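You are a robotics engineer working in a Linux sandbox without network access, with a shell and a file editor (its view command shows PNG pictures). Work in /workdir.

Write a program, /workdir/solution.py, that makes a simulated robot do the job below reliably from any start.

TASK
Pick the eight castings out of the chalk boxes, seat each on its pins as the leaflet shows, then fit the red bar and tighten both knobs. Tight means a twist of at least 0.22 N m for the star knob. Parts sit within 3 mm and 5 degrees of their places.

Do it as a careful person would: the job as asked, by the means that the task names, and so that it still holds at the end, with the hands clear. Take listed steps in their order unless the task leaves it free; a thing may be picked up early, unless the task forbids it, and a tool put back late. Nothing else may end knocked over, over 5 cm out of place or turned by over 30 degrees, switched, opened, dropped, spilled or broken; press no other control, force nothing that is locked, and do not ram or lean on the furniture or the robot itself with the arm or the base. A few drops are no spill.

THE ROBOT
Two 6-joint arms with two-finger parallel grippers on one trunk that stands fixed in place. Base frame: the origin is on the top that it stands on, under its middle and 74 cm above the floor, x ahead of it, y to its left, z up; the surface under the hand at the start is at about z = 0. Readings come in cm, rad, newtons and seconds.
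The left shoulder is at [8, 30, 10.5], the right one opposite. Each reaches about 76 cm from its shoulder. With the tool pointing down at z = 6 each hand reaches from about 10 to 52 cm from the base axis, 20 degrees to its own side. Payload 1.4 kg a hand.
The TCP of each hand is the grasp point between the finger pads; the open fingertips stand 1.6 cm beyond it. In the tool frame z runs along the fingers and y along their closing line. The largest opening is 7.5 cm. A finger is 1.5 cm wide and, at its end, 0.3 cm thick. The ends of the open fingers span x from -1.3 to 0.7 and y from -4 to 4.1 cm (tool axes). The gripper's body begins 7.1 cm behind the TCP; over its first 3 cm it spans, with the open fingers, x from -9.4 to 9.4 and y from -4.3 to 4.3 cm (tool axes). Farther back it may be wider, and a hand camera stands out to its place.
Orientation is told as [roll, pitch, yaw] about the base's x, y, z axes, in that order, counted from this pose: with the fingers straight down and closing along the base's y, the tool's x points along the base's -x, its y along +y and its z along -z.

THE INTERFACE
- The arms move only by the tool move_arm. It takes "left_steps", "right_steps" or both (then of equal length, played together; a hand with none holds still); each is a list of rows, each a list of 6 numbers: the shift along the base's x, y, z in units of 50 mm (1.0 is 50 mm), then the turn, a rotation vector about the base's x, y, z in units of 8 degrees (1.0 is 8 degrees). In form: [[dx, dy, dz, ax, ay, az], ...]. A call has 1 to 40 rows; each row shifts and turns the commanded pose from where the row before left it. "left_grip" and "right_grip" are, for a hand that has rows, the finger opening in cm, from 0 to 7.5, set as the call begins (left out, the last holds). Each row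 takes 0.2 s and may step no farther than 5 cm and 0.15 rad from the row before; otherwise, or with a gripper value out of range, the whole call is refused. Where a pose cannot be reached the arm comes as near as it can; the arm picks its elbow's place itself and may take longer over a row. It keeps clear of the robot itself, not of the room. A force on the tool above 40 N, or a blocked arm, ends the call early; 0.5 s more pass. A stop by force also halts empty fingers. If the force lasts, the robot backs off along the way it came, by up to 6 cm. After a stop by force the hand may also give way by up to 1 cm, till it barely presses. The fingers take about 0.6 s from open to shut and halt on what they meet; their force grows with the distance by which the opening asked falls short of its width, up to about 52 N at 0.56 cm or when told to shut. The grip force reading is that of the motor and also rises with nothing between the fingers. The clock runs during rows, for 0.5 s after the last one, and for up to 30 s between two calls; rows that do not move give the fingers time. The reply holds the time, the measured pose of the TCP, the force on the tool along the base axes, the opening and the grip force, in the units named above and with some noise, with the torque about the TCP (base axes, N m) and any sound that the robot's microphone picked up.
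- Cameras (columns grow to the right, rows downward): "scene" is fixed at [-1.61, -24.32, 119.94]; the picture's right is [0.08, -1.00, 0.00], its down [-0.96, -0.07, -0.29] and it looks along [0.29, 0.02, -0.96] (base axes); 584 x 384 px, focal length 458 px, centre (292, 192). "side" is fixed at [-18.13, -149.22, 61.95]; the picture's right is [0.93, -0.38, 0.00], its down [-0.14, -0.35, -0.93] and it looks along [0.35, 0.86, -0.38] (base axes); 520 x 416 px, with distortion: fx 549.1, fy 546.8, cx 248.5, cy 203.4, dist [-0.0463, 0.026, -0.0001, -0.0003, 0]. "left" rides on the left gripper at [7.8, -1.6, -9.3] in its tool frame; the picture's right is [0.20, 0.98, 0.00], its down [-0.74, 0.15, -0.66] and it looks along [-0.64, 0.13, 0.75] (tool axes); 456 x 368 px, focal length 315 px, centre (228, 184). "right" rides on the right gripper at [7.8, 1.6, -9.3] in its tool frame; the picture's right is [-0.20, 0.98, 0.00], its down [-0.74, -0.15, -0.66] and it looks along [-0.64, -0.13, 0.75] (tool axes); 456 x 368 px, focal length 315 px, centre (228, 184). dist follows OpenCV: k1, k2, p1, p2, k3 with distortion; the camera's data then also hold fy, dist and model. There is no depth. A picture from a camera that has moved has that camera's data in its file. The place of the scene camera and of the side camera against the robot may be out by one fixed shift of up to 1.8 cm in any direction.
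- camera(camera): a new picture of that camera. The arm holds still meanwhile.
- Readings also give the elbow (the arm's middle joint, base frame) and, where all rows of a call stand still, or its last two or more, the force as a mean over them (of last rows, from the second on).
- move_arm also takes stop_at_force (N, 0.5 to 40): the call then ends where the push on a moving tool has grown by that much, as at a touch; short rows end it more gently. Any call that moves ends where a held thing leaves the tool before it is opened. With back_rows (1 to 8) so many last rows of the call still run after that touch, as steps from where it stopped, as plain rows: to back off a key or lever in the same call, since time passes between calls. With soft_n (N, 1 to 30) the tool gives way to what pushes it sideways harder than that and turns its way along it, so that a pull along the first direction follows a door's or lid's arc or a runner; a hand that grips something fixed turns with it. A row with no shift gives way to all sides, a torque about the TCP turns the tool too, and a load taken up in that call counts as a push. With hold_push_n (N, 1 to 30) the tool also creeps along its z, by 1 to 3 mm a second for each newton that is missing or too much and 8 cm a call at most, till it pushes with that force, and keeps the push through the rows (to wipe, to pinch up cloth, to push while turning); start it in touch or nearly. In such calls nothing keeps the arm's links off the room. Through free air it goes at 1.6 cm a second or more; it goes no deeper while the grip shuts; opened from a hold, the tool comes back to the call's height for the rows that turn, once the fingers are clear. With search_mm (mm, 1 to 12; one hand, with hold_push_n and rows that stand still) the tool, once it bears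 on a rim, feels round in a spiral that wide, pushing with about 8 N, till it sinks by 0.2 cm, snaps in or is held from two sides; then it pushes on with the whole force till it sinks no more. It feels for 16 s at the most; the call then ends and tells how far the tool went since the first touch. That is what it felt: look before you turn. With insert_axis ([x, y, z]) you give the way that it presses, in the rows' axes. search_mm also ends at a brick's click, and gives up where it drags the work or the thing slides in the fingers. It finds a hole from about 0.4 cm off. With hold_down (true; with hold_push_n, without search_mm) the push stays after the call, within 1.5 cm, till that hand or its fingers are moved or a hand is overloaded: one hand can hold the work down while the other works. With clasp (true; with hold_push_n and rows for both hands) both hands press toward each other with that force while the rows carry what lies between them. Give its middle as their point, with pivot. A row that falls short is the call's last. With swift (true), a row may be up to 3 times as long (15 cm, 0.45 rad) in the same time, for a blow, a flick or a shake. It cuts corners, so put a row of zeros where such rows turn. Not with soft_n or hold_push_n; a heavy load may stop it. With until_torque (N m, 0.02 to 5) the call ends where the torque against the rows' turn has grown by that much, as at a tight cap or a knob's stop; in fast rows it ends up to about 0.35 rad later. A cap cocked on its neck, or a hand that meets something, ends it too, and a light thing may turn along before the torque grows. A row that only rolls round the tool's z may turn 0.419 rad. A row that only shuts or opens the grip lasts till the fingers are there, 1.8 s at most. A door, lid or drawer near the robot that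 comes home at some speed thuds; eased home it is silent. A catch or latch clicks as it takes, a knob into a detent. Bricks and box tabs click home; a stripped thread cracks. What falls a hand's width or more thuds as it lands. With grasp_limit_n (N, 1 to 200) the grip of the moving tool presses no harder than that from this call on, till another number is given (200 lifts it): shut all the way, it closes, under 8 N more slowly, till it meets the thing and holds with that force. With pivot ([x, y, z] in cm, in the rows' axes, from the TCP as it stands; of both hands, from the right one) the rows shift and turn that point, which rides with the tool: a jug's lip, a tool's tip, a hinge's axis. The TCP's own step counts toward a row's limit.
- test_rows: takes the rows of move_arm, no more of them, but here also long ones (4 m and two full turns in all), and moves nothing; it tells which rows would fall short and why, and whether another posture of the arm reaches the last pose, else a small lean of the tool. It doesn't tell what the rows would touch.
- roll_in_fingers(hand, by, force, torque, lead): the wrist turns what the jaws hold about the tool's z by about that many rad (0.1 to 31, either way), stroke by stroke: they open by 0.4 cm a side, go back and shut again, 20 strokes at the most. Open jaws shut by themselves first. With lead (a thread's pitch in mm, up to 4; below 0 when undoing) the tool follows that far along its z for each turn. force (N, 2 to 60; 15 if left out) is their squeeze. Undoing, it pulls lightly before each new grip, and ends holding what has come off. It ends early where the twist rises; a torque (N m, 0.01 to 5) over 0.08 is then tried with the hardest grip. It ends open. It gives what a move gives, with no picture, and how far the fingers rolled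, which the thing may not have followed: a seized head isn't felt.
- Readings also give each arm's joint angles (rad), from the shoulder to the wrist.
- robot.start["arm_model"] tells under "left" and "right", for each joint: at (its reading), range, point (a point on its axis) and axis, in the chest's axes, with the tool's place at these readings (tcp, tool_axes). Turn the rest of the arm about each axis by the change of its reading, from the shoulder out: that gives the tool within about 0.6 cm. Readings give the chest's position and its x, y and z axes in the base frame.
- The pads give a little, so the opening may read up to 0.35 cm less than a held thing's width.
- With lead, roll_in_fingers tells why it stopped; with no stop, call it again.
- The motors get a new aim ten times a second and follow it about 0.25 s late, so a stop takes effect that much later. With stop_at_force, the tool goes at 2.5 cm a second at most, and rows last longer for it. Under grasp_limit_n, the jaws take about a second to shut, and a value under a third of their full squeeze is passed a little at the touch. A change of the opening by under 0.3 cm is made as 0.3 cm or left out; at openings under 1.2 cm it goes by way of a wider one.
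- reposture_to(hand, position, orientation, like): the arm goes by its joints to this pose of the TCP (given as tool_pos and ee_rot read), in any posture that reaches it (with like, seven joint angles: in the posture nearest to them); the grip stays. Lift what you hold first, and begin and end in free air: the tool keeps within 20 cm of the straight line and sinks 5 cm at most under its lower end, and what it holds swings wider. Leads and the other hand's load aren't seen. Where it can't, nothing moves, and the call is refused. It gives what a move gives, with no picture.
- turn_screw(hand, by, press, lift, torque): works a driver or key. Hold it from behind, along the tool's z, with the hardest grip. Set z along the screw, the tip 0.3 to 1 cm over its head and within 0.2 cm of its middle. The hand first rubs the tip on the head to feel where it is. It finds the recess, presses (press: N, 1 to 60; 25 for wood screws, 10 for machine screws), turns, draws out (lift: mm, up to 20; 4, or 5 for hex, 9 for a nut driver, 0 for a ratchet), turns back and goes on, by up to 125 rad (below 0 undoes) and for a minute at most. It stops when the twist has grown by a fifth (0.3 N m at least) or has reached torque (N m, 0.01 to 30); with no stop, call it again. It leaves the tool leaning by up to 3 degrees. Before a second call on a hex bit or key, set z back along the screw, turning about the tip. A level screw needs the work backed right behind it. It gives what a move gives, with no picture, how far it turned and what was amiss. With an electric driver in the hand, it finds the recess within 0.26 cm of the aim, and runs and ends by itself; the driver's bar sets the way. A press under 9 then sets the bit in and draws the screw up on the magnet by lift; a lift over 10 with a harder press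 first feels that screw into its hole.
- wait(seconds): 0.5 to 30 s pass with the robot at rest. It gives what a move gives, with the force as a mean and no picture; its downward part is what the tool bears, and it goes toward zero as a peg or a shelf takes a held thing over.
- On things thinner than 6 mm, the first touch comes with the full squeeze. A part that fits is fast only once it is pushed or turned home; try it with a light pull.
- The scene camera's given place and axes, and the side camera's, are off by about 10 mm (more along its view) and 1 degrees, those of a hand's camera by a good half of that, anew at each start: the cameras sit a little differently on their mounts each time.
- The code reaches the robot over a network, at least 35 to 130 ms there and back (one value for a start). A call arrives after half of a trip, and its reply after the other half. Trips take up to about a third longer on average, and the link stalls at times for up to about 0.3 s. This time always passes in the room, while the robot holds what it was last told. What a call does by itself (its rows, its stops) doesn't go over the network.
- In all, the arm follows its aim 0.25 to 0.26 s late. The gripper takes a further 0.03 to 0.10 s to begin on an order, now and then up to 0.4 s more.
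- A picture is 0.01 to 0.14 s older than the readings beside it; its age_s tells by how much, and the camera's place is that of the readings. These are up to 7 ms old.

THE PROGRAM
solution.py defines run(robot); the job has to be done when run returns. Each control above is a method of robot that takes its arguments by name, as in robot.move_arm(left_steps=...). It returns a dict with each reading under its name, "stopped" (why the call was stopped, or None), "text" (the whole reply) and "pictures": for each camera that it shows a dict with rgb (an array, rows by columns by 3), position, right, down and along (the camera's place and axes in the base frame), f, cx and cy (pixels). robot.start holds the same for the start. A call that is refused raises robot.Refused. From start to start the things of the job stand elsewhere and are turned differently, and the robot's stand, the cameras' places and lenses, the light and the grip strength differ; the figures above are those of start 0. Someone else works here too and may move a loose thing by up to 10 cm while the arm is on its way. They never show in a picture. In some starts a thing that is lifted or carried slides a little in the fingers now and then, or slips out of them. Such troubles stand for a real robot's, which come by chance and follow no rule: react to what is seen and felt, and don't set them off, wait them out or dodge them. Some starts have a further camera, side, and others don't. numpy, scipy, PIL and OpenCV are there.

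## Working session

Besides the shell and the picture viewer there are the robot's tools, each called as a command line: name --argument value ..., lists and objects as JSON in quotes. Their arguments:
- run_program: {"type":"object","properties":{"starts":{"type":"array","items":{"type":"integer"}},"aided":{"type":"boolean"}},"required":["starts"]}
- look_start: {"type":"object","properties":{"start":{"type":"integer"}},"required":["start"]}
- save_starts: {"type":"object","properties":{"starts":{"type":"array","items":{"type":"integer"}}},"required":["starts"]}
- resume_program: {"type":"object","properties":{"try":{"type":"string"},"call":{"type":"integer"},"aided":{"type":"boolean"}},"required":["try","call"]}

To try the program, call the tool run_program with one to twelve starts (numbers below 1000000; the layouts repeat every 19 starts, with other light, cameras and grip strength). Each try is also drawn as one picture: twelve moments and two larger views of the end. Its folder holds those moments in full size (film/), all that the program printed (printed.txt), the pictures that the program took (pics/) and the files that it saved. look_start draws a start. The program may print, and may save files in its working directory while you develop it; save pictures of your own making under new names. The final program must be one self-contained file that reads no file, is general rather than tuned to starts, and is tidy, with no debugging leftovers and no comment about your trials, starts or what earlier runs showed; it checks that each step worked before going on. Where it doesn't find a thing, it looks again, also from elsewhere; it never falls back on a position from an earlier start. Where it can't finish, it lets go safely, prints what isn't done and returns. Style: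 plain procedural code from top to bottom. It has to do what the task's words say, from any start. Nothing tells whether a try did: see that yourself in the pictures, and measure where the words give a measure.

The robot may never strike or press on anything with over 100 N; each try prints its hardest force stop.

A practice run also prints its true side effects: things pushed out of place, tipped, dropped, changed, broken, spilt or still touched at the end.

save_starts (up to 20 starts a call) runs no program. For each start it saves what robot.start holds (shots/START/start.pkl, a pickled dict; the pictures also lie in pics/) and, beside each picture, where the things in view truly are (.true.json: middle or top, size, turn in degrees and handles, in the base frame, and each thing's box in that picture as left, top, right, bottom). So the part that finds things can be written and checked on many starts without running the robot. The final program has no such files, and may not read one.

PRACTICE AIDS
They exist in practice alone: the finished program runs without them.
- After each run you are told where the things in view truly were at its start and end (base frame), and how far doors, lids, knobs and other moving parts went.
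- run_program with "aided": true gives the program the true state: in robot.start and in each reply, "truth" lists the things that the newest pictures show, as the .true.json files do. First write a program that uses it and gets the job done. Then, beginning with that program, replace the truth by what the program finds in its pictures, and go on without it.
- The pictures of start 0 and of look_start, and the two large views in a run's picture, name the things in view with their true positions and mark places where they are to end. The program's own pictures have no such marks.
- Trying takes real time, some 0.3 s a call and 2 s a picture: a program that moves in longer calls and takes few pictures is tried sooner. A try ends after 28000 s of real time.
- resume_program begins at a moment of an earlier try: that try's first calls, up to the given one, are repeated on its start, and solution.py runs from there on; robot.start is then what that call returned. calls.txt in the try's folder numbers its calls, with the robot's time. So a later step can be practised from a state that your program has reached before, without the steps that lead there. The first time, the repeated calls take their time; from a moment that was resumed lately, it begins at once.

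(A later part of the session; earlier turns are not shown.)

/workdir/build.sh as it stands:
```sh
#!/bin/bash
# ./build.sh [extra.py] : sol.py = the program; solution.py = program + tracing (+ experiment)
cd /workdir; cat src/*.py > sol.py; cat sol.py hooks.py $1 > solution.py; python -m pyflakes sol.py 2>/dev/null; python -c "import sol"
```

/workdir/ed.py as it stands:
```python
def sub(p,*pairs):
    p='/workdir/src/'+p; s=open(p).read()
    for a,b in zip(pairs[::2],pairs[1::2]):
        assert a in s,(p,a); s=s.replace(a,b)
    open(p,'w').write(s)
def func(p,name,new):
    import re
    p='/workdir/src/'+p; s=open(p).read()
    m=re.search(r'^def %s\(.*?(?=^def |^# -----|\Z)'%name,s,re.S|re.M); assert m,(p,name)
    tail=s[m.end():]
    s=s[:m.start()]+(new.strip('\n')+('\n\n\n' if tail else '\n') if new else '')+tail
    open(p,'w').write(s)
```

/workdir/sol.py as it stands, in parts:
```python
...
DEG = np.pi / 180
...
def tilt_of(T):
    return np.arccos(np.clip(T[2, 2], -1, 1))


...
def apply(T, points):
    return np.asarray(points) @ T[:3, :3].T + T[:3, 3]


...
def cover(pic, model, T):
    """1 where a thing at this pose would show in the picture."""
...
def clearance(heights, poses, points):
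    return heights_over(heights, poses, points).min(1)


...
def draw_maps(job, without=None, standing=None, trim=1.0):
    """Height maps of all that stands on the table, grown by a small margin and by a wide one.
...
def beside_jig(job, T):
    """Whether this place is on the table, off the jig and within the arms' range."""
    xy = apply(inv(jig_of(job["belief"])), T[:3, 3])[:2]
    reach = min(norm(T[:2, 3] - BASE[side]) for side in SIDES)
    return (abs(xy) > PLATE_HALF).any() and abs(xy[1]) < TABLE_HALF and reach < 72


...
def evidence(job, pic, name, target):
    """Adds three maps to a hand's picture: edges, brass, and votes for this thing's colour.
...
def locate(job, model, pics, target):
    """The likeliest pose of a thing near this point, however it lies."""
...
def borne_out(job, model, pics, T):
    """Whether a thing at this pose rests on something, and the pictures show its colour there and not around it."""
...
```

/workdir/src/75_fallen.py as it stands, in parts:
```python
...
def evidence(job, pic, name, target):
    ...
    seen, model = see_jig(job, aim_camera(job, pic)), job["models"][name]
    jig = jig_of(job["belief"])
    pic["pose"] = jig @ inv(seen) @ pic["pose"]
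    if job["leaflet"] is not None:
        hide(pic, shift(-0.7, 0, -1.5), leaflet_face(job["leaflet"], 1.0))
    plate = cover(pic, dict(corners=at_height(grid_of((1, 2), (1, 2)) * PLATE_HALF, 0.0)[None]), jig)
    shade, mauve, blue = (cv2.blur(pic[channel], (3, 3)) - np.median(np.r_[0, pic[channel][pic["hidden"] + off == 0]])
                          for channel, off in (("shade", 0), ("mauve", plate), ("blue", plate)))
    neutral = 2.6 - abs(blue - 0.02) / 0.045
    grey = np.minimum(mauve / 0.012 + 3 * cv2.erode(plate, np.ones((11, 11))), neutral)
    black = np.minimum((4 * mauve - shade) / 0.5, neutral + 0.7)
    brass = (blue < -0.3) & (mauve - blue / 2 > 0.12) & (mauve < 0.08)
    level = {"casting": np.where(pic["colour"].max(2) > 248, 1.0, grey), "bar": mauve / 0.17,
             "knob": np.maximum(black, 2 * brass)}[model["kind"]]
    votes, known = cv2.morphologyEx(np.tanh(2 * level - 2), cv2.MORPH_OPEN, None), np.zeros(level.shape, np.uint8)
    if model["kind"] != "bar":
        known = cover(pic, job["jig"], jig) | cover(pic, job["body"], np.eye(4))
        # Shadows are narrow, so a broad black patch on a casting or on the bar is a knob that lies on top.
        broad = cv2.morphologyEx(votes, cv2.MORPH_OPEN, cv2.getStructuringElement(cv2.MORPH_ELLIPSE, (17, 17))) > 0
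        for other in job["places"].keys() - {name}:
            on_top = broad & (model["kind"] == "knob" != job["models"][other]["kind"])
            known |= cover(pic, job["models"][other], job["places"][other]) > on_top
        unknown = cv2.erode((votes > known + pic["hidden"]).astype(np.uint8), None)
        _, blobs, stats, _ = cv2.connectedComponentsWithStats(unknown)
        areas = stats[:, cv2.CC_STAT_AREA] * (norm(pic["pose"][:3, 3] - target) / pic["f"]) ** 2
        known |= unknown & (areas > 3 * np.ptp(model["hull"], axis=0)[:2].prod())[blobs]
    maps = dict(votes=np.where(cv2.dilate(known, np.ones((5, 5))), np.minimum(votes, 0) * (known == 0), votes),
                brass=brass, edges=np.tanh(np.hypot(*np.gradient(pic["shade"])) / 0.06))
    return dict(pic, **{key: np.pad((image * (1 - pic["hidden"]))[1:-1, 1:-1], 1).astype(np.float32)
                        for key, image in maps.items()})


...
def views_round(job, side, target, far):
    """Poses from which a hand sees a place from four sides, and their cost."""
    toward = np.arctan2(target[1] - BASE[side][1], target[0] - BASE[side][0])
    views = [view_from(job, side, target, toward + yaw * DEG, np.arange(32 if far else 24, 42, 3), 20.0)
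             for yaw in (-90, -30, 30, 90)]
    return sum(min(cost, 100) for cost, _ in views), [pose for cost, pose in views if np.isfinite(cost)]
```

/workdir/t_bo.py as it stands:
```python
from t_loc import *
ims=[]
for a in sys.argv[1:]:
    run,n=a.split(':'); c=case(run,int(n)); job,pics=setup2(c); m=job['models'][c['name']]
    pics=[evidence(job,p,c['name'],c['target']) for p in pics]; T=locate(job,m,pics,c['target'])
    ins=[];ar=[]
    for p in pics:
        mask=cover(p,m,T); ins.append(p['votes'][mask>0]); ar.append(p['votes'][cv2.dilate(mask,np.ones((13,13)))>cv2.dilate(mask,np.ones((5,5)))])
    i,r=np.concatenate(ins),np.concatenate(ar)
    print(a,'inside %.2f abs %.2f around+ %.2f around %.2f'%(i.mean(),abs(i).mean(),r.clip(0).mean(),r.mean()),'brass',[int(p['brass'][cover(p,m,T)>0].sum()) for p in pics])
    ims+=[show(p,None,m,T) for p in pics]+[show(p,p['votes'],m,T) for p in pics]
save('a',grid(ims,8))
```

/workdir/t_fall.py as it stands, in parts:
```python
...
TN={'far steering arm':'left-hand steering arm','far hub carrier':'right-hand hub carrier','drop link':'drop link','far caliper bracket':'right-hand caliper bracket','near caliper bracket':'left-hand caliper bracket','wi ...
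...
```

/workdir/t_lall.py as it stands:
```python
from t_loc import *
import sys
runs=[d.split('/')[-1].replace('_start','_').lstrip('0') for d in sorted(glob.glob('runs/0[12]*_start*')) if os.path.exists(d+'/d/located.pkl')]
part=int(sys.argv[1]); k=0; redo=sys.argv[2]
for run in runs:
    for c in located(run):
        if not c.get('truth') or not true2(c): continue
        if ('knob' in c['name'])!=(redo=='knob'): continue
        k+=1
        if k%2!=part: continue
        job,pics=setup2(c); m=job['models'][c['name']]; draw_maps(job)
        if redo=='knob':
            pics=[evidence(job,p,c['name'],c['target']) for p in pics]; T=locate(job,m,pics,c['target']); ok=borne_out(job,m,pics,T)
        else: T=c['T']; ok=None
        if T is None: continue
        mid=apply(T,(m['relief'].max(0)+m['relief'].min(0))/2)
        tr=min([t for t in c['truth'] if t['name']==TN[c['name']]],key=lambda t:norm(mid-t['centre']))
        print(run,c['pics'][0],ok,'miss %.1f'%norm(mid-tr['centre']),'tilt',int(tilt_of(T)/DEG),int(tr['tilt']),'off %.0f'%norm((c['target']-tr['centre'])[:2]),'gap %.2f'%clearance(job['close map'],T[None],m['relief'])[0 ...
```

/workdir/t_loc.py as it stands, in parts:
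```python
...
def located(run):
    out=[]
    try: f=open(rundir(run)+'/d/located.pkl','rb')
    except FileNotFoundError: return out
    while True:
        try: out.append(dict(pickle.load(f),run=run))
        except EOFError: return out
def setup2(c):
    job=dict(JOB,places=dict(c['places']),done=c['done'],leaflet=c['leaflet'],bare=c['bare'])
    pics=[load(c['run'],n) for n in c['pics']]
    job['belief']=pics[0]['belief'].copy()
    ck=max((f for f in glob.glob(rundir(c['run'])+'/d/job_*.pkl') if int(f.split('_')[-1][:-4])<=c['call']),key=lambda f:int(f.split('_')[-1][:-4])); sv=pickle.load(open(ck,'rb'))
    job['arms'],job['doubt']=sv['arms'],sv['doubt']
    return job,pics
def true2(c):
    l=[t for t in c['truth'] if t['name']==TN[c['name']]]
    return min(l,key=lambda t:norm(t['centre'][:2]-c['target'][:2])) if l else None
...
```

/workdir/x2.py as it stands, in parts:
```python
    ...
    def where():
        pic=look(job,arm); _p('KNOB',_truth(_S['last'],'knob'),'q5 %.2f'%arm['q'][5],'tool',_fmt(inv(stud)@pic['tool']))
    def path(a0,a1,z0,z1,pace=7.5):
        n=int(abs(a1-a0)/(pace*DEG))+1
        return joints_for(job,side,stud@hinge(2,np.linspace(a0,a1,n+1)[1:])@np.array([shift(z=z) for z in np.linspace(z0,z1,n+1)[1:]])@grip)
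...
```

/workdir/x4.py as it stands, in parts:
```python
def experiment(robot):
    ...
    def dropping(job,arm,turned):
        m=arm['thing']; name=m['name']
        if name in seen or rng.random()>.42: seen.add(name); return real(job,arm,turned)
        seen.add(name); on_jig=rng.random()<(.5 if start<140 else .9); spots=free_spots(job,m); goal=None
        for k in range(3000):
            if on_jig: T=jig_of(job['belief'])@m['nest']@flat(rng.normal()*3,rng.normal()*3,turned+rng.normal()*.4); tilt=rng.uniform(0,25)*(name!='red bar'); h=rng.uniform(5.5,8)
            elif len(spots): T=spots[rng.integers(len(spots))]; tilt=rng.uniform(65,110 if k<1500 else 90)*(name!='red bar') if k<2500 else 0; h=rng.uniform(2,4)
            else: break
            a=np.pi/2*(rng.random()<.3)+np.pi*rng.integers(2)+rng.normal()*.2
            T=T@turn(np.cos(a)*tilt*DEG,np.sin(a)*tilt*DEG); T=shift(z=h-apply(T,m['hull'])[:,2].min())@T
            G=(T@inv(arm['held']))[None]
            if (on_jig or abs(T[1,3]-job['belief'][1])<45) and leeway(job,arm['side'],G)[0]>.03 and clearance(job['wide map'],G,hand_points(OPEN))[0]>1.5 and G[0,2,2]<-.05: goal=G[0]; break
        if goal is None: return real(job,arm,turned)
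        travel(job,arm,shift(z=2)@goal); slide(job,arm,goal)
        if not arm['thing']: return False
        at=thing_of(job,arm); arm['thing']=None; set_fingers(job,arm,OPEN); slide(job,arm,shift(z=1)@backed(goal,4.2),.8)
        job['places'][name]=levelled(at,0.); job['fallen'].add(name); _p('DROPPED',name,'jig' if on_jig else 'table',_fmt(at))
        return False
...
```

View /workdir/v/a.png

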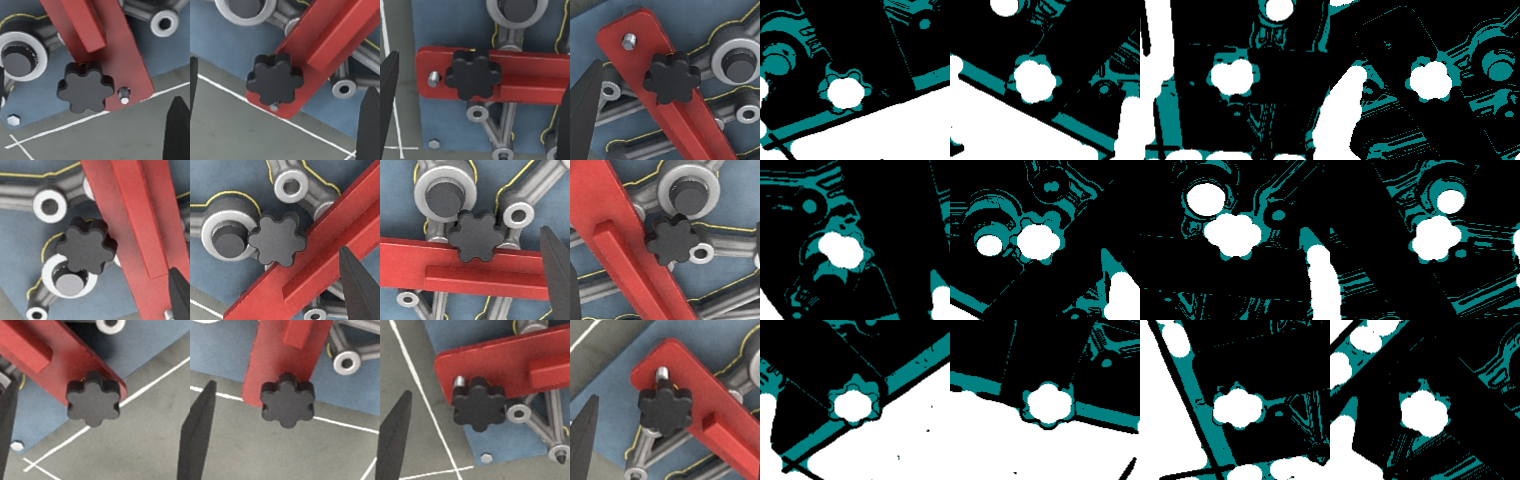

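```bash
cd /workdir; rm -rf src_023; cp -r src src_023; cp sol.py sol_v23.py
(timeout 1500 python t_lall.py 0 knob > /tmp/k0_old.txt 2>&1 &) ; timeout 560 python t_lall.py 1 knob > /tmp/k1_old.txt 2>&1; wc -l /tmp/k?_old.txt
```

```text
  57 /tmp/k0_old.txt
  57 /tmp/k1_old.txt
 114 total
```

```bash
cd /workdir; sleep 20; pgrep -f t_lall; python - <<'E'
from ed import *
sub('75_fallen.py','''    level = {"casting": np.where(pic["colour"].max(2) > 248, 1.0, grey), "bar": mauve / 0.17,
             "knob": np.maximum(black, 2 * brass)}[model["kind"]]
''','''    edges = np.tanh(np.hypot(*np.gradient(pic["shade"])) / 0.06)
    # Unlike the castings and their shadows, a knob shows as a broad, plain patch, even on top of them.
    plain = (neutral > 0.3) & (shade < np.where(edges < 0.5, 0.1, -0.4)) & (model["kind"] == "knob")
    broad = cv2.morphologyEx(np.uint8(plain), cv2.MORPH_OPEN, cv2.getStructuringElement(cv2.MORPH_ELLIPSE, (21, 21)))
    level = {"casting": np.where(pic["colour"].max(2) > 248, 1.0, grey), "bar": mauve / 0.17,
             "knob": np.maximum(black, 2 * (brass | broad & inner))}[model["kind"]]
''',
'''    neutral = 2.6 - abs(blue - 0.02) / 0.045
    grey = np.minimum(mauve / 0.012 + 3 * cv2.erode(plate, np.ones((11, 11))), neutral)
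''','''    inner, neutral = cv2.erode(plate, np.ones((11, 11))), 2.6 - abs(blue - 0.02) / 0.045
    grey = np.minimum(mauve / 0.012 + 3 * inner, neutral)
''',
'''        # Shadows are narrow, so a broad black patch on a casting or on the bar is a knob that lies on top.
        broad = cv2.morphologyEx(votes, cv2.MORPH_OPEN, cv2.getStructuringElement(cv2.MORPH_ELLIPSE, (17, 17))) > 0
''','',
'''            on_top = broad & (model["kind"] == "knob" != job["models"][other]["kind"])
''','''            on_top = broad & (votes > 0) & (job["models"][other]["kind"] != "knob")
''',
'''brass=brass, edges=np.tanh(np.hypot(*np.gradient(pic["shade"])) / 0.06))''','brass=brass, edges=edges)')
E
./build.sh x4.py; python t_bo.py 23_150:243 23_153:211 22_144:226 22_114:261
```

```text
14417
14419
23_150:243 inside 0.17 abs 0.27 around+ 0.00 around -0.32 brass [0, 0, 2, 13]
23_153:211 inside 0.35 abs 0.40 around+ 0.00 around -0.22 brass [0, 0, 0, 0]
22_144:226 inside 0.28 abs 0.33 around+ 0.00 around -0.41 brass [0, 0, 0, 13]
22_114:261 inside 0.23 abs 0.48 around+ 0.00 around -0.77 brass [0, 0, 0, 0]
```

View /workdir/v/a.png

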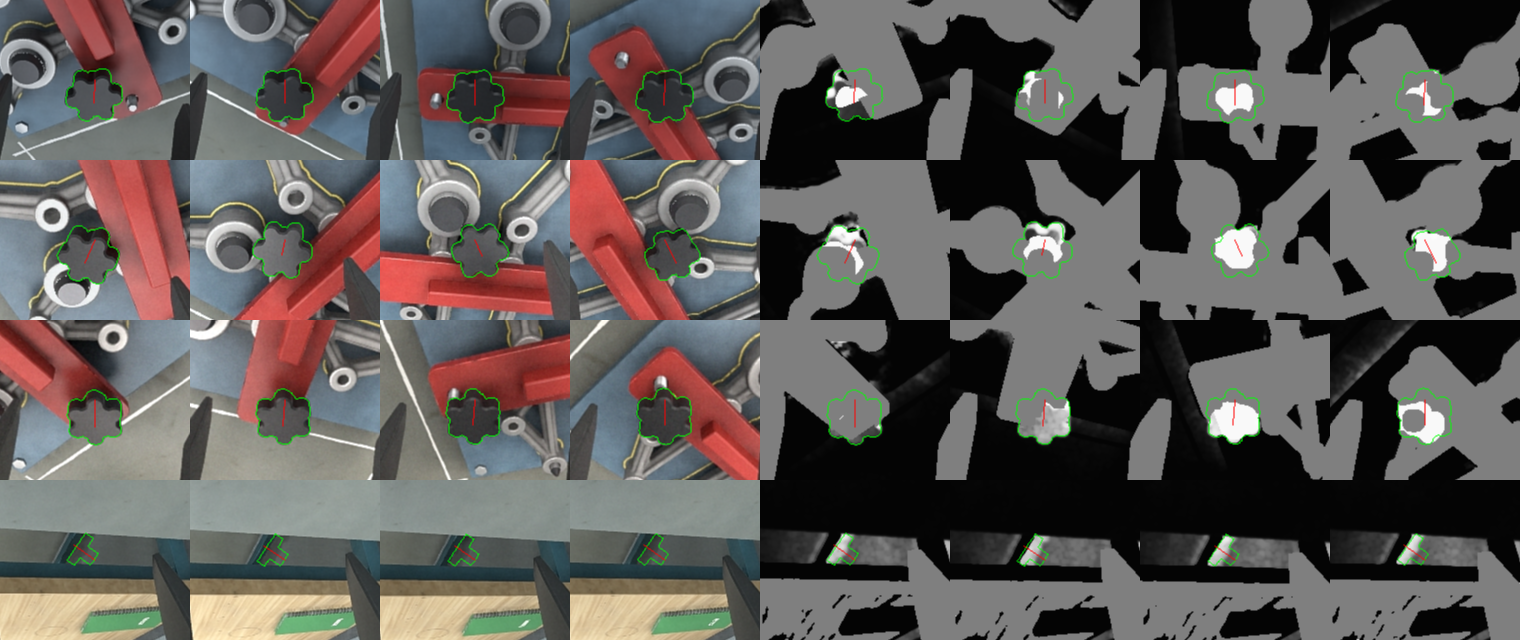

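```bash
cd /workdir; pkill -f t_lall; cat > t_lall2.py <<'E'
from t_loc import *
import sys
runs=[d.split('/')[-1].replace('_start','_').lstrip('0') for d in sorted(glob.glob('runs/0[12]*_start*')) if os.path.exists(d+'/d/located.pkl')]
part=int(sys.argv[1]); k=0
for run in runs[::-1]:
    for c in located(run):
        if not c.get('truth') or not true2(c) or 'knob' not in c['name'] or len(c['pics'])<2: continue
        k+=1
        if k%2!=part: continue
        job,pics=setup2(c); m=job['models'][c['name']]; draw_maps(job)
        pics=[evidence(job,p,c['name'],c['target']) for p in pics]; T=locate(job,m,pics,c['target']); ok=borne_out(job,m,pics,T)
        ins=[np.zeros(1)];ar=[np.zeros(1)]
        for p in pics:
            mask=cover(p,m,T); ins.append(p['votes'][mask>0]); ar.append(p['votes'][cv2.dilate(mask,np.ones((13,13)))>cv2.dilate(mask,np.ones((5,5)))])
        i,r=np.concatenate(ins),np.concatenate(ar)
        mid=apply(T,(m['relief'].max(0)+m['relief'].min(0))/2)
        tr=min([t for t in c['truth'] if t['name']==TN[c['name']]],key=lambda t:norm(mid-t['centre']))
        base=max(norm(p['pose'][:3,3]-q['pose'][:3,3]) for p in pics for q in pics)
        print(run,c['pics'][0],ok,'miss %.1f'%norm(mid-tr['centre']),'tilt',int(tilt_of(T)/DEG),int(tr['tilt']),'off %.0f'%norm((c['target']-tr['centre'])[:2]),'score %.2f abs %.2f'%(i.mean()-4*r.clip(0).mean(),abs(i).mean()),'beside' if beside_jig(job,T) else 'ONJIG','gap %.1f base %.0f'%(clearance(job['close map'],T[None],m['relief'])[0],base),flush=True)
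E
export OMP_NUM_THREADS=1; (python t_lall2.py 0 > /tmp/k0.txt 2>&1 &) ; python t_lall2.py 1 > /tmp/k1.txt 2>&1; sleep 20; wc -l /tmp/k?.txt
```

```text
Still running in the background as job /tmp/bash_jobs.1000/c510465de2ab (pid 14475).
```

```bash
cd /workdir; pgrep -f t_lall2; wc -l /tmp/k?.txt; echo "--- accepted but wrong"; cat /tmp/k0.txt /tmp/k1.txt | awk '$3=="True" && $5>3.2' | head -20; echo "--- right but rejected"; cat /tmp/k0.txt /tmp/k1.txt | awk '$3=="False" && $5<3.2' | head -20; echo "--- wrong, highest scores";  cat /tmp/k0.txt /tmp/k1.txt | awk '$3=="False" && $5>3.2' | sort -k12 -n -r | head -14; echo "--- right, on jig"; cat /tmp/k0.txt /tmp/k1.txt | awk '$3=="True" && $5<3.2' | grep ONJIG | head -30; echo; cat /tmp/k0.txt /tmp/k1.txt | awk '$3=="True" && $5<3.2' | sort -k19 -n | head -5
```

```text
  107 /tmp/k0.txt
  108 /tmp/k1.txt
  215 total
--- accepted but wrong
22_114 261 True miss 82.0 tilt 125 58 off 83 score 0.22 abs 0.48 ONJIG gap -2.9 base 0
--- right but rejected
23_151 165 False miss 1.1 tilt 3 0 off 1 score 0.02 abs 0.60 beside gap -3.0 base 23
23_151 189 False miss 1.0 tilt 2 0 off 2 score 0.02 abs 0.59 beside gap -3.3 base 23
23_150 243 False miss 0.7 tilt 2 0 off 1 score 0.17 abs 0.27 ONJIG gap 0.1 base 25
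23_114 193 False miss 0.8 tilt 1 0 off 10 score -0.00 abs 0.00 ONJIG gap -2.9 base 27
22_144 238 False miss 1.7 tilt 58 0 off 18 score -0.19 abs 0.03 ONJIG gap -2.0 base 25
22_144 246 False miss 1.3 tilt 18 0 off 18 score 0.01 abs 0.02 ONJIG gap -0.2 base 23
15_218 102 False miss 1.7 tilt 126 59 off 15 score -0.06 abs 0.25 beside gap -0.0 base 24
23_154 189 False miss 1.7 tilt 51 0 off 1 score 0.20 abs 0.57 beside gap -3.1 base 25
23_151 177 False miss 0.8 tilt 62 0 off 18 score 0.10 abs 0.21 beside gap -2.6 base 22
23_150 273 False miss 0.7 tilt 1 0 off 1 score 0.17 abs 0.27 ONJIG gap 0.1 base 25
23_114 189 False miss 0.4 tilt 1 0 off 0 score 0.19 abs 0.58 beside gap -2.9 base 24
23_114 197 False miss 0.7 tilt 35 0 off 18 score 0.13 abs 0.68 beside gap -2.9 base 24
23_114 213 False miss 0.5 tilt 0 0 off 8 score -0.00 abs 0.01 ONJIG gap -2.6 base 25
22_142 181 False miss 0.6 tilt 86 90 off 7 score 0.09 abs 0.58 ONJIG gap -1.5 base 21
--- wrong, highest scores
22_141 234 False miss 40.3 tilt 86 0 off 42 score 0.24 abs 0.83 ONJIG gap -3.9 base 1
22_141 246 False miss 40.5 tilt 87 0 off 42 score 0.23 abs 0.84 ONJIG gap -3.9 base 1
22_141 240 False miss 40.3 tilt 87 0 off 42 score 0.23 abs 0.84 ONJIG gap -3.7 base 0
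22_141 252 False miss 40.4 tilt 82 0 off 42 score 0.21 abs 0.84 ONJIG gap -3.6 base 1
22_114 257 False miss 82.3 tilt 123 58 off 80 score 0.18 abs 0.42 ONJIG gap 2.1 base 0
23_153 227 False miss 7.3 tilt 31 16 off 19 score 0.16 abs 0.19 ONJIG gap 3.6 base 9
22_141 228 False miss 40.4 tilt 87 0 off 42 score 0.09 abs 0.84 ONJIG gap -2.9 base 1
23_154 205 False miss 26.2 tilt 89 0 off 25 score 0.06 abs 0.14 beside gap 0.0 base 0
22_141 222 False miss 40.4 tilt 87 0 off 40 score 0.05 abs 0.85 ONJIG gap -1.5 base 1
23_154 201 False miss 8.4 tilt 31 0 off 20 score 0.04 abs 0.08 ONJIG gap -4.9 base 19
22_141 281 False miss 40.4 tilt 84 0 off 42 score 0.04 abs 0.83 ONJIG gap -3.4 base 1
23_151 173 False miss 10.0 tilt 81 0 off 17 score 0.03 abs 0.16 ONJIG gap 3.0 base 23
23_150 247 False miss 7.1 tilt 75 0 off 17 score 0.02 abs 0.13 ONJIG gap -2.2 base 27
23_153 249 False miss 58.8 tilt 101 16 off 35 score 0.00 abs 0.00 beside gap -0.0 base 24
--- right, on jig
23_153 211 True miss 0.5 tilt 14 16 off 2 score 0.34 abs 0.40 ONJIG gap -1.6 base 24
22_144 256 True miss 0.5 tilt 0 0 off 0 score 0.27 abs 0.32 ONJIG gap -1.1 base 26
22_142 193 True miss 0.9 tilt 74 90 off 15 score 0.23 abs 0.34 ONJIG gap -0.8 base 21
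22_142 203 True miss 0.6 tilt 74 77 off 1 score 0.55 abs 0.69 ONJIG gap -3.6 base 21
22_141 159 True miss 0.3 tilt 88 90 off 2 score 0.46 abs 0.57 ONJIG gap -2.6 base 24
22_141 177 True miss 0.4 tilt 86 90 off 1 score 0.54 abs 0.70 ONJIG gap -3.3 base 24
22_141 185 True miss 0.4 tilt 86 90 off 1 score 0.54 abs 0.69 ONJIG gap -3.8 base 24
22_141 193 True miss 0.4 tilt 86 90 off 1 score 0.55 abs 0.71 ONJIG gap -4.0 base 24
22_141 201 True miss 0.4 tilt 86 90 off 1 score 0.52 abs 0.71 ONJIG gap -3.3 base 24
22_141 209 True miss 0.4 tilt 87 90 off 2 score 0.52 abs 0.72 ONJIG gap -3.8 base 24
22_114 178 True miss 0.5 tilt 57 58 off 3 score 0.45 abs 0.61 ONJIG gap -3.2 base 26
22_114 186 True miss 0.5 tilt 57 58 off 1 score 0.44 abs 0.61 ONJIG gap -3.2 base 25
22_114 210 True miss 0.5 tilt 56 58 off 2 score 0.42 abs 0.61 ONJIG gap -3.4 base 25
20_120 145 True miss 0.9 tilt 56 57 off 4 score 0.68 abs 0.81 ONJIG gap 0.0 base 24
20_117 259 True miss 0.7 tilt 57 60 off 2 score 0.41 abs 0.43 ONJIG gap -0.3 base 24
23_153 165 True miss 0.4 tilt 88 90 off 4 score 0.39 abs 0.57 ONJIG gap -3.3 base 24
23_153 241 True miss 0.4 tilt 18 16 off 2 score 0.37 abs 0.42 ONJIG gap -1.6 base 24
23_150 255 True miss 0.9 tilt 3 0 off 18 score 0.22 abs 0.24 ONJIG gap 0.1 base 7
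23_144 295 True miss 0.6 tilt 2 0 off 1 score 0.28 abs 0.33 ONJIG gap 0.0 base 25
22_144 226 True miss 0.4 tilt 1 0 off 0 score 0.28 abs 0.33 ONJIG gap -1.1 base 25
22_142 197 True miss 0.5 tilt 85 90 off 1 score 0.45 abs 0.67 ONJIG gap -3.6 base 22
22_141 171 True miss 0.4 tilt 87 90 off 2 score 0.47 abs 0.58 ONJIG gap -3.4 base 24
22_141 197 True miss 1.3 tilt 49 90 off 16 score 0.30 abs 0.38 ONJIG gap -3.4 base 24
22_141 205 True miss 1.3 tilt 54 90 off 16 score 0.39 abs 0.49 ONJIG gap -2.9 base 24
22_141 215 True miss 0.4 tilt 84 90 off 2 score 0.52 abs 0.74 ONJIG gap -3.7 base 24
22_114 182 True miss 0.4 tilt 63 58 off 15 score 0.67 abs 0.75 ONJIG gap -3.0 base 34
22_114 206 True miss 0.5 tilt 58 58 off 15 score 0.21 abs 0.51 ONJIG gap -3.2 base 25
22_114 216 True miss 0.5 tilt 58 58 off 2 score 0.44 abs 0.61 ONJIG gap -3.4 base 25

23_150 255 True miss 0.9 tilt 3 0 off 18 score 0.22 abs 0.24 ONJIG gap 0.1 base 7
15_211 97 True miss 0.4 tilt 55 59 off 1 score 0.58 abs 0.83 beside gap -2.8 base 20
22_140 153 True miss 1.0 tilt 1 0 off 1 score 0.41 abs 0.61 beside gap -2.7 base 20
22_142 193 True miss 0.9 tilt 74 90 off 15 score 0.23 abs 0.34 ONJIG gap -0.8 base 21
22_142 203 True miss 0.6 tilt 74 77 off 1 score 0.55 abs 0.69 ONJIG gap -3.6 base 21
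```

```bash
cd /workdir; python t_bo.py 23_151:165 23_114:189 23_154:189 22_142:181 23_114:193;  python t_plain.py 23_151:165 23_114:189 23_154:189 >/tmp/p.txt; cp v/a.png v/b.png; cat /tmp/p.txt; python t_bo.py 23_151:165 23_114:189 23_154:189 22_142:181 23_114:193 >/dev/null
```

```text
23_151:165 inside 0.41 abs 0.60 around+ 0.10 around -0.54 brass [0, 0, 0, 0]
23_114:189 inside 0.47 abs 0.58 around+ 0.07 around -0.52 brass [0, 0, 0, 4]
23_154:189 inside 0.34 abs 0.57 around+ 0.04 around -0.61 brass [0, 0, 0, 0]
22_142:181 inside 0.09 abs 0.58 around+ 0.00 around -0.74 brass [77, 111, 63, 68]
23_114:193 inside -0.00 abs 0.00 around+ 0.00 around -0.15 brass [45, 0, 93, 0]
23_151:165 shade -0.57 mauve 0.033 blue 0.052
23_151:165 shade -0.48 mauve 0.036 blue 0.061
23_151:165 shade -0.58 mauve 0.040 blue 0.071
23_151:165 shade -0.55 mauve 0.040 blue 0.061
23_114:189 shade -0.40 mauve 0.030 blue 0.037
23_114:189 shade -0.31 mauve 0.034 blue 0.041
23_114:189 shade -0.62 mauve 0.036 blue 0.048
23_114:189 shade -0.64 mauve 0.034 blue 0.051
23_154:189 shade -0.18 mauve 0.033 blue 0.034
23_154:189 shade -0.26 mauve 0.034 blue 0.039
23_154:189 shade -0.52 mauve 0.037 blue 0.049
23_154:189 shade -0.50 mauve 0.038 blue 0.054
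```

View /workdir/v/a.png

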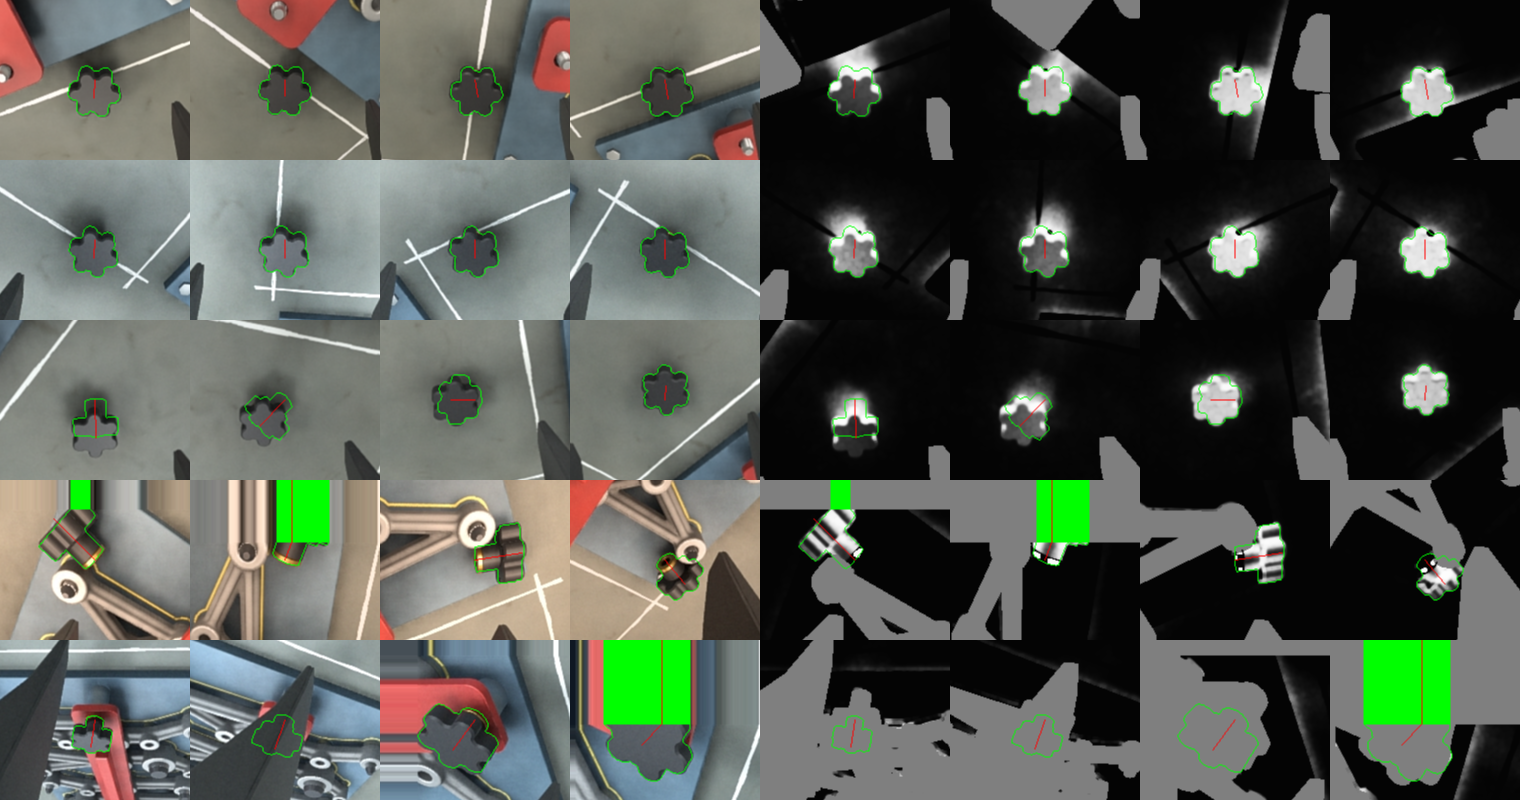

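```bash
cd /workdir; python - <<'E'
from ed import *
sub('75_fallen.py','''    plain = (neutral > 0.3) & (shade < np.where(edges < 0.5, 0.1, -0.4)) & (model["kind"] == "knob")
    broad = cv2.morphologyEx(np.uint8(plain), cv2.MORPH_OPEN, cv2.getStructuringElement(cv2.MORPH_ELLIPSE, (21, 21)))
''','''    plain = (neutral > 0.3) & (mauve + inner > 0.022) & (shade < np.where(edges < 0.5, 0.1, -0.4))
    broad = cv2.morphologyEx(np.uint8(plain), cv2.MORPH_OPEN, cv2.getStructuringElement(cv2.MORPH_ELLIPSE, (21, 21)))
''',
'2 * (brass | broad & inner))','2 * (brass | broad))',
'''            on_top = broad & (votes > 0) & (job["models"][other]["kind"] != "knob")
''','''            on_top = broad & (model["kind"] == "knob" != job["models"][other]["kind"])
''',
'''    """Poses from which a hand sees a place from four sides, and their cost."""''','''    """The cost of seeing a place from four sides with this hand, and those of the poses that differ."""''',
'''    return sum(min(cost, 100) for cost, _ in views), [pose for cost, pose in views if np.isfinite(cost)]
''','''    poses = [pose for cost, pose in views if np.isfinite(cost)]
    return (sum(min(cost, 100) for cost, _ in views),
            [T for k, T in enumerate(poses) if all(norm(T - U) > 1.5 for U in poses[:k])])
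''')
E
./build.sh x4.py; python t_bo.py 23_151:165 23_114:189 23_154:189 23_150:243 22_144:226 22_140:153 15_211:97
```

```text
23_151:165 inside 0.75 abs 0.84 around+ 0.10 around -0.55 brass [0, 0, 0, 0]
23_114:189 inside 0.72 abs 0.78 around+ 0.07 around -0.53 brass [0, 0, 0, 4]
23_154:189 inside 0.65 abs 0.80 around+ 0.03 around -0.70 brass [0, 0, 0, 0]
23_150:243 inside 0.22 abs 0.29 around+ 0.00 around -0.32 brass [0, 0, 1, 13]
22_144:226 inside 0.37 abs 0.42 around+ 0.00 around -0.41 brass [0, 0, 0, 14]
22_140:153 inside 0.73 abs 0.74 around+ 0.04 around -0.56 brass [0, 0, 0, 0]
15_211:97 inside 0.81 abs 0.88 around+ 0.04 around -0.59 brass [64, 14, 2, 16]
```

View /workdir/v/a.png

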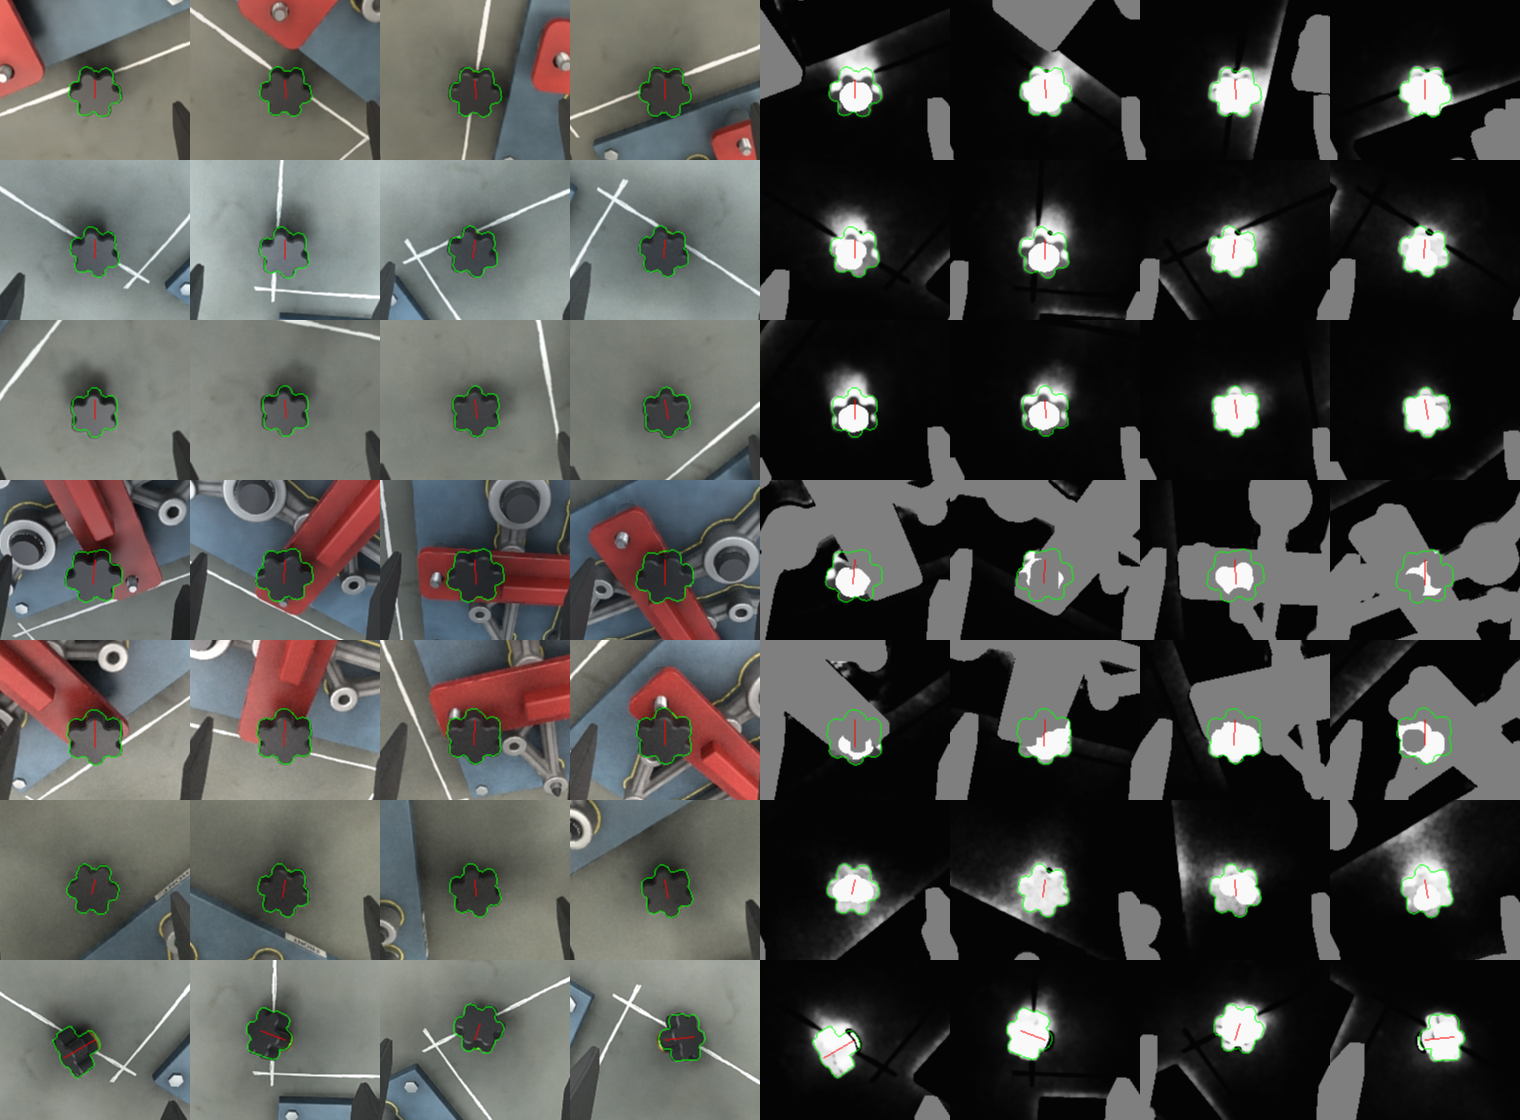

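```bash
cd /workdir; export OMP_NUM_THREADS=1; (python t_lall2.py 0 > /tmp/k0.txt 2>&1 &) ; python t_lall2.py 1 > /tmp/k1.txt 2>&1; while pgrep -f "python t_lall2" >/dev/null; do sleep 3; done; wc -l /tmp/k?.txt
```

```text
Still running in the background as job /tmp/bash_jobs.1000/f566490e0ae0 (pid 14872).
```

```bash
cd /workdir; wc -l /tmp/k?.txt; echo "--- accepted but wrong"; cat /tmp/k0.txt /tmp/k1.txt | awk '$3=="True" && ($5>3.2 || ($7-$8)^2>500)' | head -20; echo "--- right but rejected"; cat /tmp/k0.txt /tmp/k1.txt | awk '$3=="False" && $5<3.2' | head -20; echo "--- wrong, highest scores";  cat /tmp/k0.txt /tmp/k1.txt | awk '$3=="False" && $5>3.2' | sort -k12 -n -r | head -10; cat /tmp/k0.txt /tmp/k1.txt | awk '$3=="True" && $5<3.2' | wc -l; cat x5.py; cat resume.txt
```

```text
  107 /tmp/k0.txt
  108 /tmp/k1.txt
  215 total
--- accepted but wrong
22_114 261 True miss 82.0 tilt 125 58 off 83 score 0.22 abs 0.48 ONJIG gap -2.9 base 0
23_151 193 True miss 44.7 tilt 52 0 off 18 score 0.26 abs 0.44 beside gap -0.1 base 26
22_141 197 True miss 1.2 tilt 45 90 off 16 score 0.32 abs 0.40 ONJIG gap -3.5 base 24
22_141 205 True miss 1.1 tilt 60 90 off 16 score 0.40 abs 0.50 ONJIG gap -3.1 base 24
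--- right but rejected
23_114 193 False miss 0.8 tilt 1 0 off 10 score -0.00 abs 0.00 ONJIG gap -2.9 base 27
22_144 238 False miss 1.7 tilt 58 0 off 18 score -0.19 abs 0.03 ONJIG gap -2.0 base 25
22_144 246 False miss 1.3 tilt 18 0 off 18 score 0.01 abs 0.02 ONJIG gap -0.2 base 23
15_218 102 False miss 1.7 tilt 126 59 off 15 score -0.06 abs 0.25 beside gap -0.0 base 24
23_151 177 False miss 0.8 tilt 62 0 off 18 score 0.10 abs 0.21 beside gap -2.6 base 22
23_114 197 False miss 0.7 tilt 35 0 off 18 score 0.13 abs 0.68 beside gap -2.9 base 24
23_114 213 False miss 0.5 tilt 0 0 off 8 score -0.00 abs 0.01 ONJIG gap -2.6 base 25
22_142 181 False miss 0.6 tilt 86 90 off 7 score 0.09 abs 0.58 ONJIG gap -1.5 base 21
--- wrong, highest scores
22_141 234 False miss 40.3 tilt 86 0 off 42 score 0.24 abs 0.83 ONJIG gap -3.9 base 1
22_141 246 False miss 40.5 tilt 87 0 off 42 score 0.23 abs 0.84 ONJIG gap -3.9 base 1
22_141 240 False miss 40.3 tilt 87 0 off 42 score 0.23 abs 0.84 ONJIG gap -3.7 base 0
22_141 252 False miss 40.4 tilt 82 0 off 42 score 0.21 abs 0.84 ONJIG gap -3.6 base 1
23_153 227 False miss 4.9 tilt 47 16 off 19 score 0.18 abs 0.21 ONJIG gap 0.8 base 9
22_114 257 False miss 82.3 tilt 123 58 off 80 score 0.18 abs 0.42 ONJIG gap 2.1 base 0
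22_141 228 False miss 40.4 tilt 87 0 off 42 score 0.09 abs 0.84 ONJIG gap -2.9 base 1
23_154 205 False miss 26.2 tilt 89 0 off 25 score 0.06 abs 0.14 beside gap 0.0 base 0
22_141 222 False miss 40.4 tilt 87 0 off 40 score 0.05 abs 0.85 ONJIG gap -1.5 base 1
23_154 201 False miss 8.4 tilt 30 0 off 20 score 0.04 abs 0.08 ONJIG gap -5.0 base 19
103
def experiment(robot):
    job=load_job(robot,open('/workdir/resume.txt').read().strip())
    load_jig(job); clear_away(job); print('done',sorted(job['done']))
/workdir/runs/015_start218/d/job_323.pkl
```

```bash
cd /workdir; python t_bo.py 23_151:193 23_153:227; grep -a "pics 193" runs/023_start151/log.txt | cut -c1-200
```

```text
23_151:193 inside 0.40 abs 0.44 around+ 0.03 around -0.27 brass [0, 0, 0, 0]
23_153:227 inside 0.18 abs 0.21 around+ 0.00 around -0.11 brass [12, 44, 6, 10]
 708 1589.9     pics 193 found False [ 58.08 -71.79   1.56] 58 TRUE [32.0, 0.8, 6.0] y134 t0 [36.3, -35.6, 1.4] y34 t0
```

View /workdir/v/a.png

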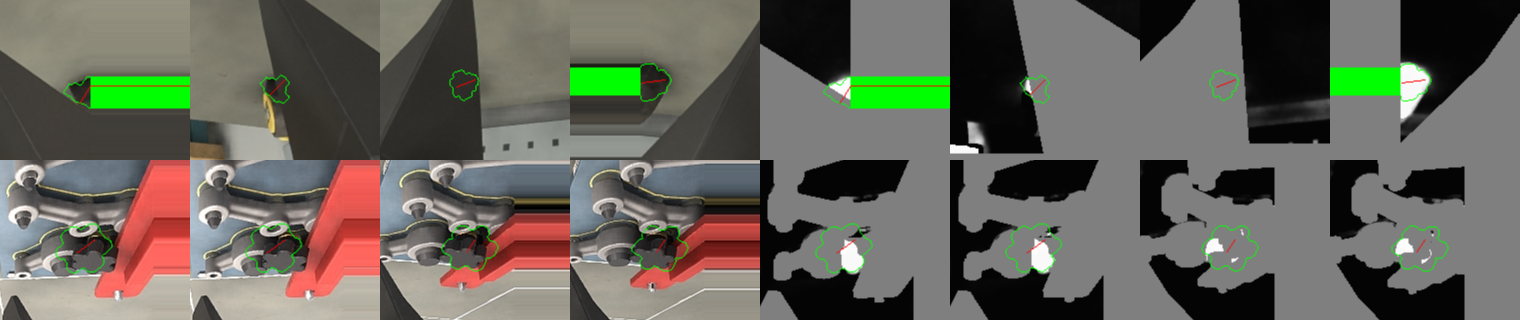

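```bash
cd /workdir; python - <<'E'
s=open('x4.py').read()
s=s.replace("if name in seen or rng.random()>.42:","if name in seen or rng.random()>(.42 if start<157 else 1 if 'knob' in name else .1):")
open('x4.py','w').write(s)
E
./build.sh x4.py; awk 'length>120' sol.py | head; sed -n 1,45p src/75_fallen.py
```

```text
# ---------------------------------------------------------------- finding a thing that has fallen

def evidence(job, pic, name, target):
    """Adds three maps to a hand's picture: edges, brass, and votes for this thing's colour.

    A vote is 1 where the colour shows, -1 where it doesn't, and 0 where something else may hide it.
    """
    seen, model = see_jig(job, aim_camera(job, pic)), job["models"][name]
    jig = jig_of(job["belief"])
    pic["pose"] = jig @ inv(seen) @ pic["pose"]
    if job["leaflet"] is not None:
        hide(pic, shift(-0.7, 0, -1.5), leaflet_face(job["leaflet"], 1.0))
    plate = cover(pic, dict(corners=at_height(grid_of((1, 2), (1, 2)) * PLATE_HALF, 0.0)[None]), jig)
    shade, mauve, blue = (cv2.blur(pic[channel], (3, 3)) - np.median(np.r_[0, pic[channel][pic["hidden"] + off == 0]])
                          for channel, off in (("shade", 0), ("mauve", plate), ("blue", plate)))
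    inner, neutral = cv2.erode(plate, np.ones((11, 11))), 2.6 - abs(blue - 0.02) / 0.045
    grey = np.minimum(mauve / 0.012 + 3 * inner, neutral)
    black = np.minimum((4 * mauve - shade) / 0.5, neutral + 0.7)
    brass = (blue < -0.3) & (mauve - blue / 2 > 0.12) & (mauve < 0.08)
    edges = np.tanh(np.hypot(*np.gradient(pic["shade"])) / 0.06)
    # Unlike the castings and their shadows, a knob shows as a broad, plain patch, even on top of them.
    plain = (neutral > 0.3) & (mauve + inner > 0.022) & (shade < np.where(edges < 0.5, 0.1, -0.4))
    broad = cv2.morphologyEx(np.uint8(plain), cv2.MORPH_OPEN, cv2.getStructuringElement(cv2.MORPH_ELLIPSE, (21, 21)))
    level = {"casting": np.where(pic["colour"].max(2) > 248, 1.0, grey), "bar": mauve / 0.17,
             "knob": np.maximum(black, 2 * (brass | broad))}[model["kind"]]
    votes, known = cv2.morphologyEx(np.tanh(2 * level - 2), cv2.MORPH_OPEN, None), np.zeros(level.shape, np.uint8)
    if model["kind"] != "bar":
        known = cover(pic, job["jig"], jig) | cover(pic, job["body"], np.eye(4))
        for other in job["places"].keys() - {name}:
            on_top = broad & (model["kind"] == "knob" != job["models"][other]["kind"])
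            known |= cover(pic, job["models"][other], job["places"][other]) > on_top
        unknown = cv2.erode((votes > known + pic["hidden"]).astype(np.uint8), None)
        _, blobs, stats, _ = cv2.connectedComponentsWithStats(unknown)
        areas = stats[:, cv2.CC_STAT_AREA] * (norm(pic["pose"][:3, 3] - target) / pic["f"]) ** 2
        known |= unknown & (areas > 3 * np.ptp(model["hull"], axis=0)[:2].prod())[blobs]
    maps = dict(votes=np.where(cv2.dilate(known, np.ones((5, 5))), np.minimum(votes, 0) * (known == 0), votes),
                brass=brass, edges=edges)
    return dict(pic, **{key: np.pad((image * (1 - pic["hidden"]))[1:-1, 1:-1], 1).astype(np.float32)
                        for key, image in maps.items()})


def agreement(job, model, pics, T):
    """How many pixels speak for a thing at this pose; fewer if it floats over the table or sinks into it."""
```

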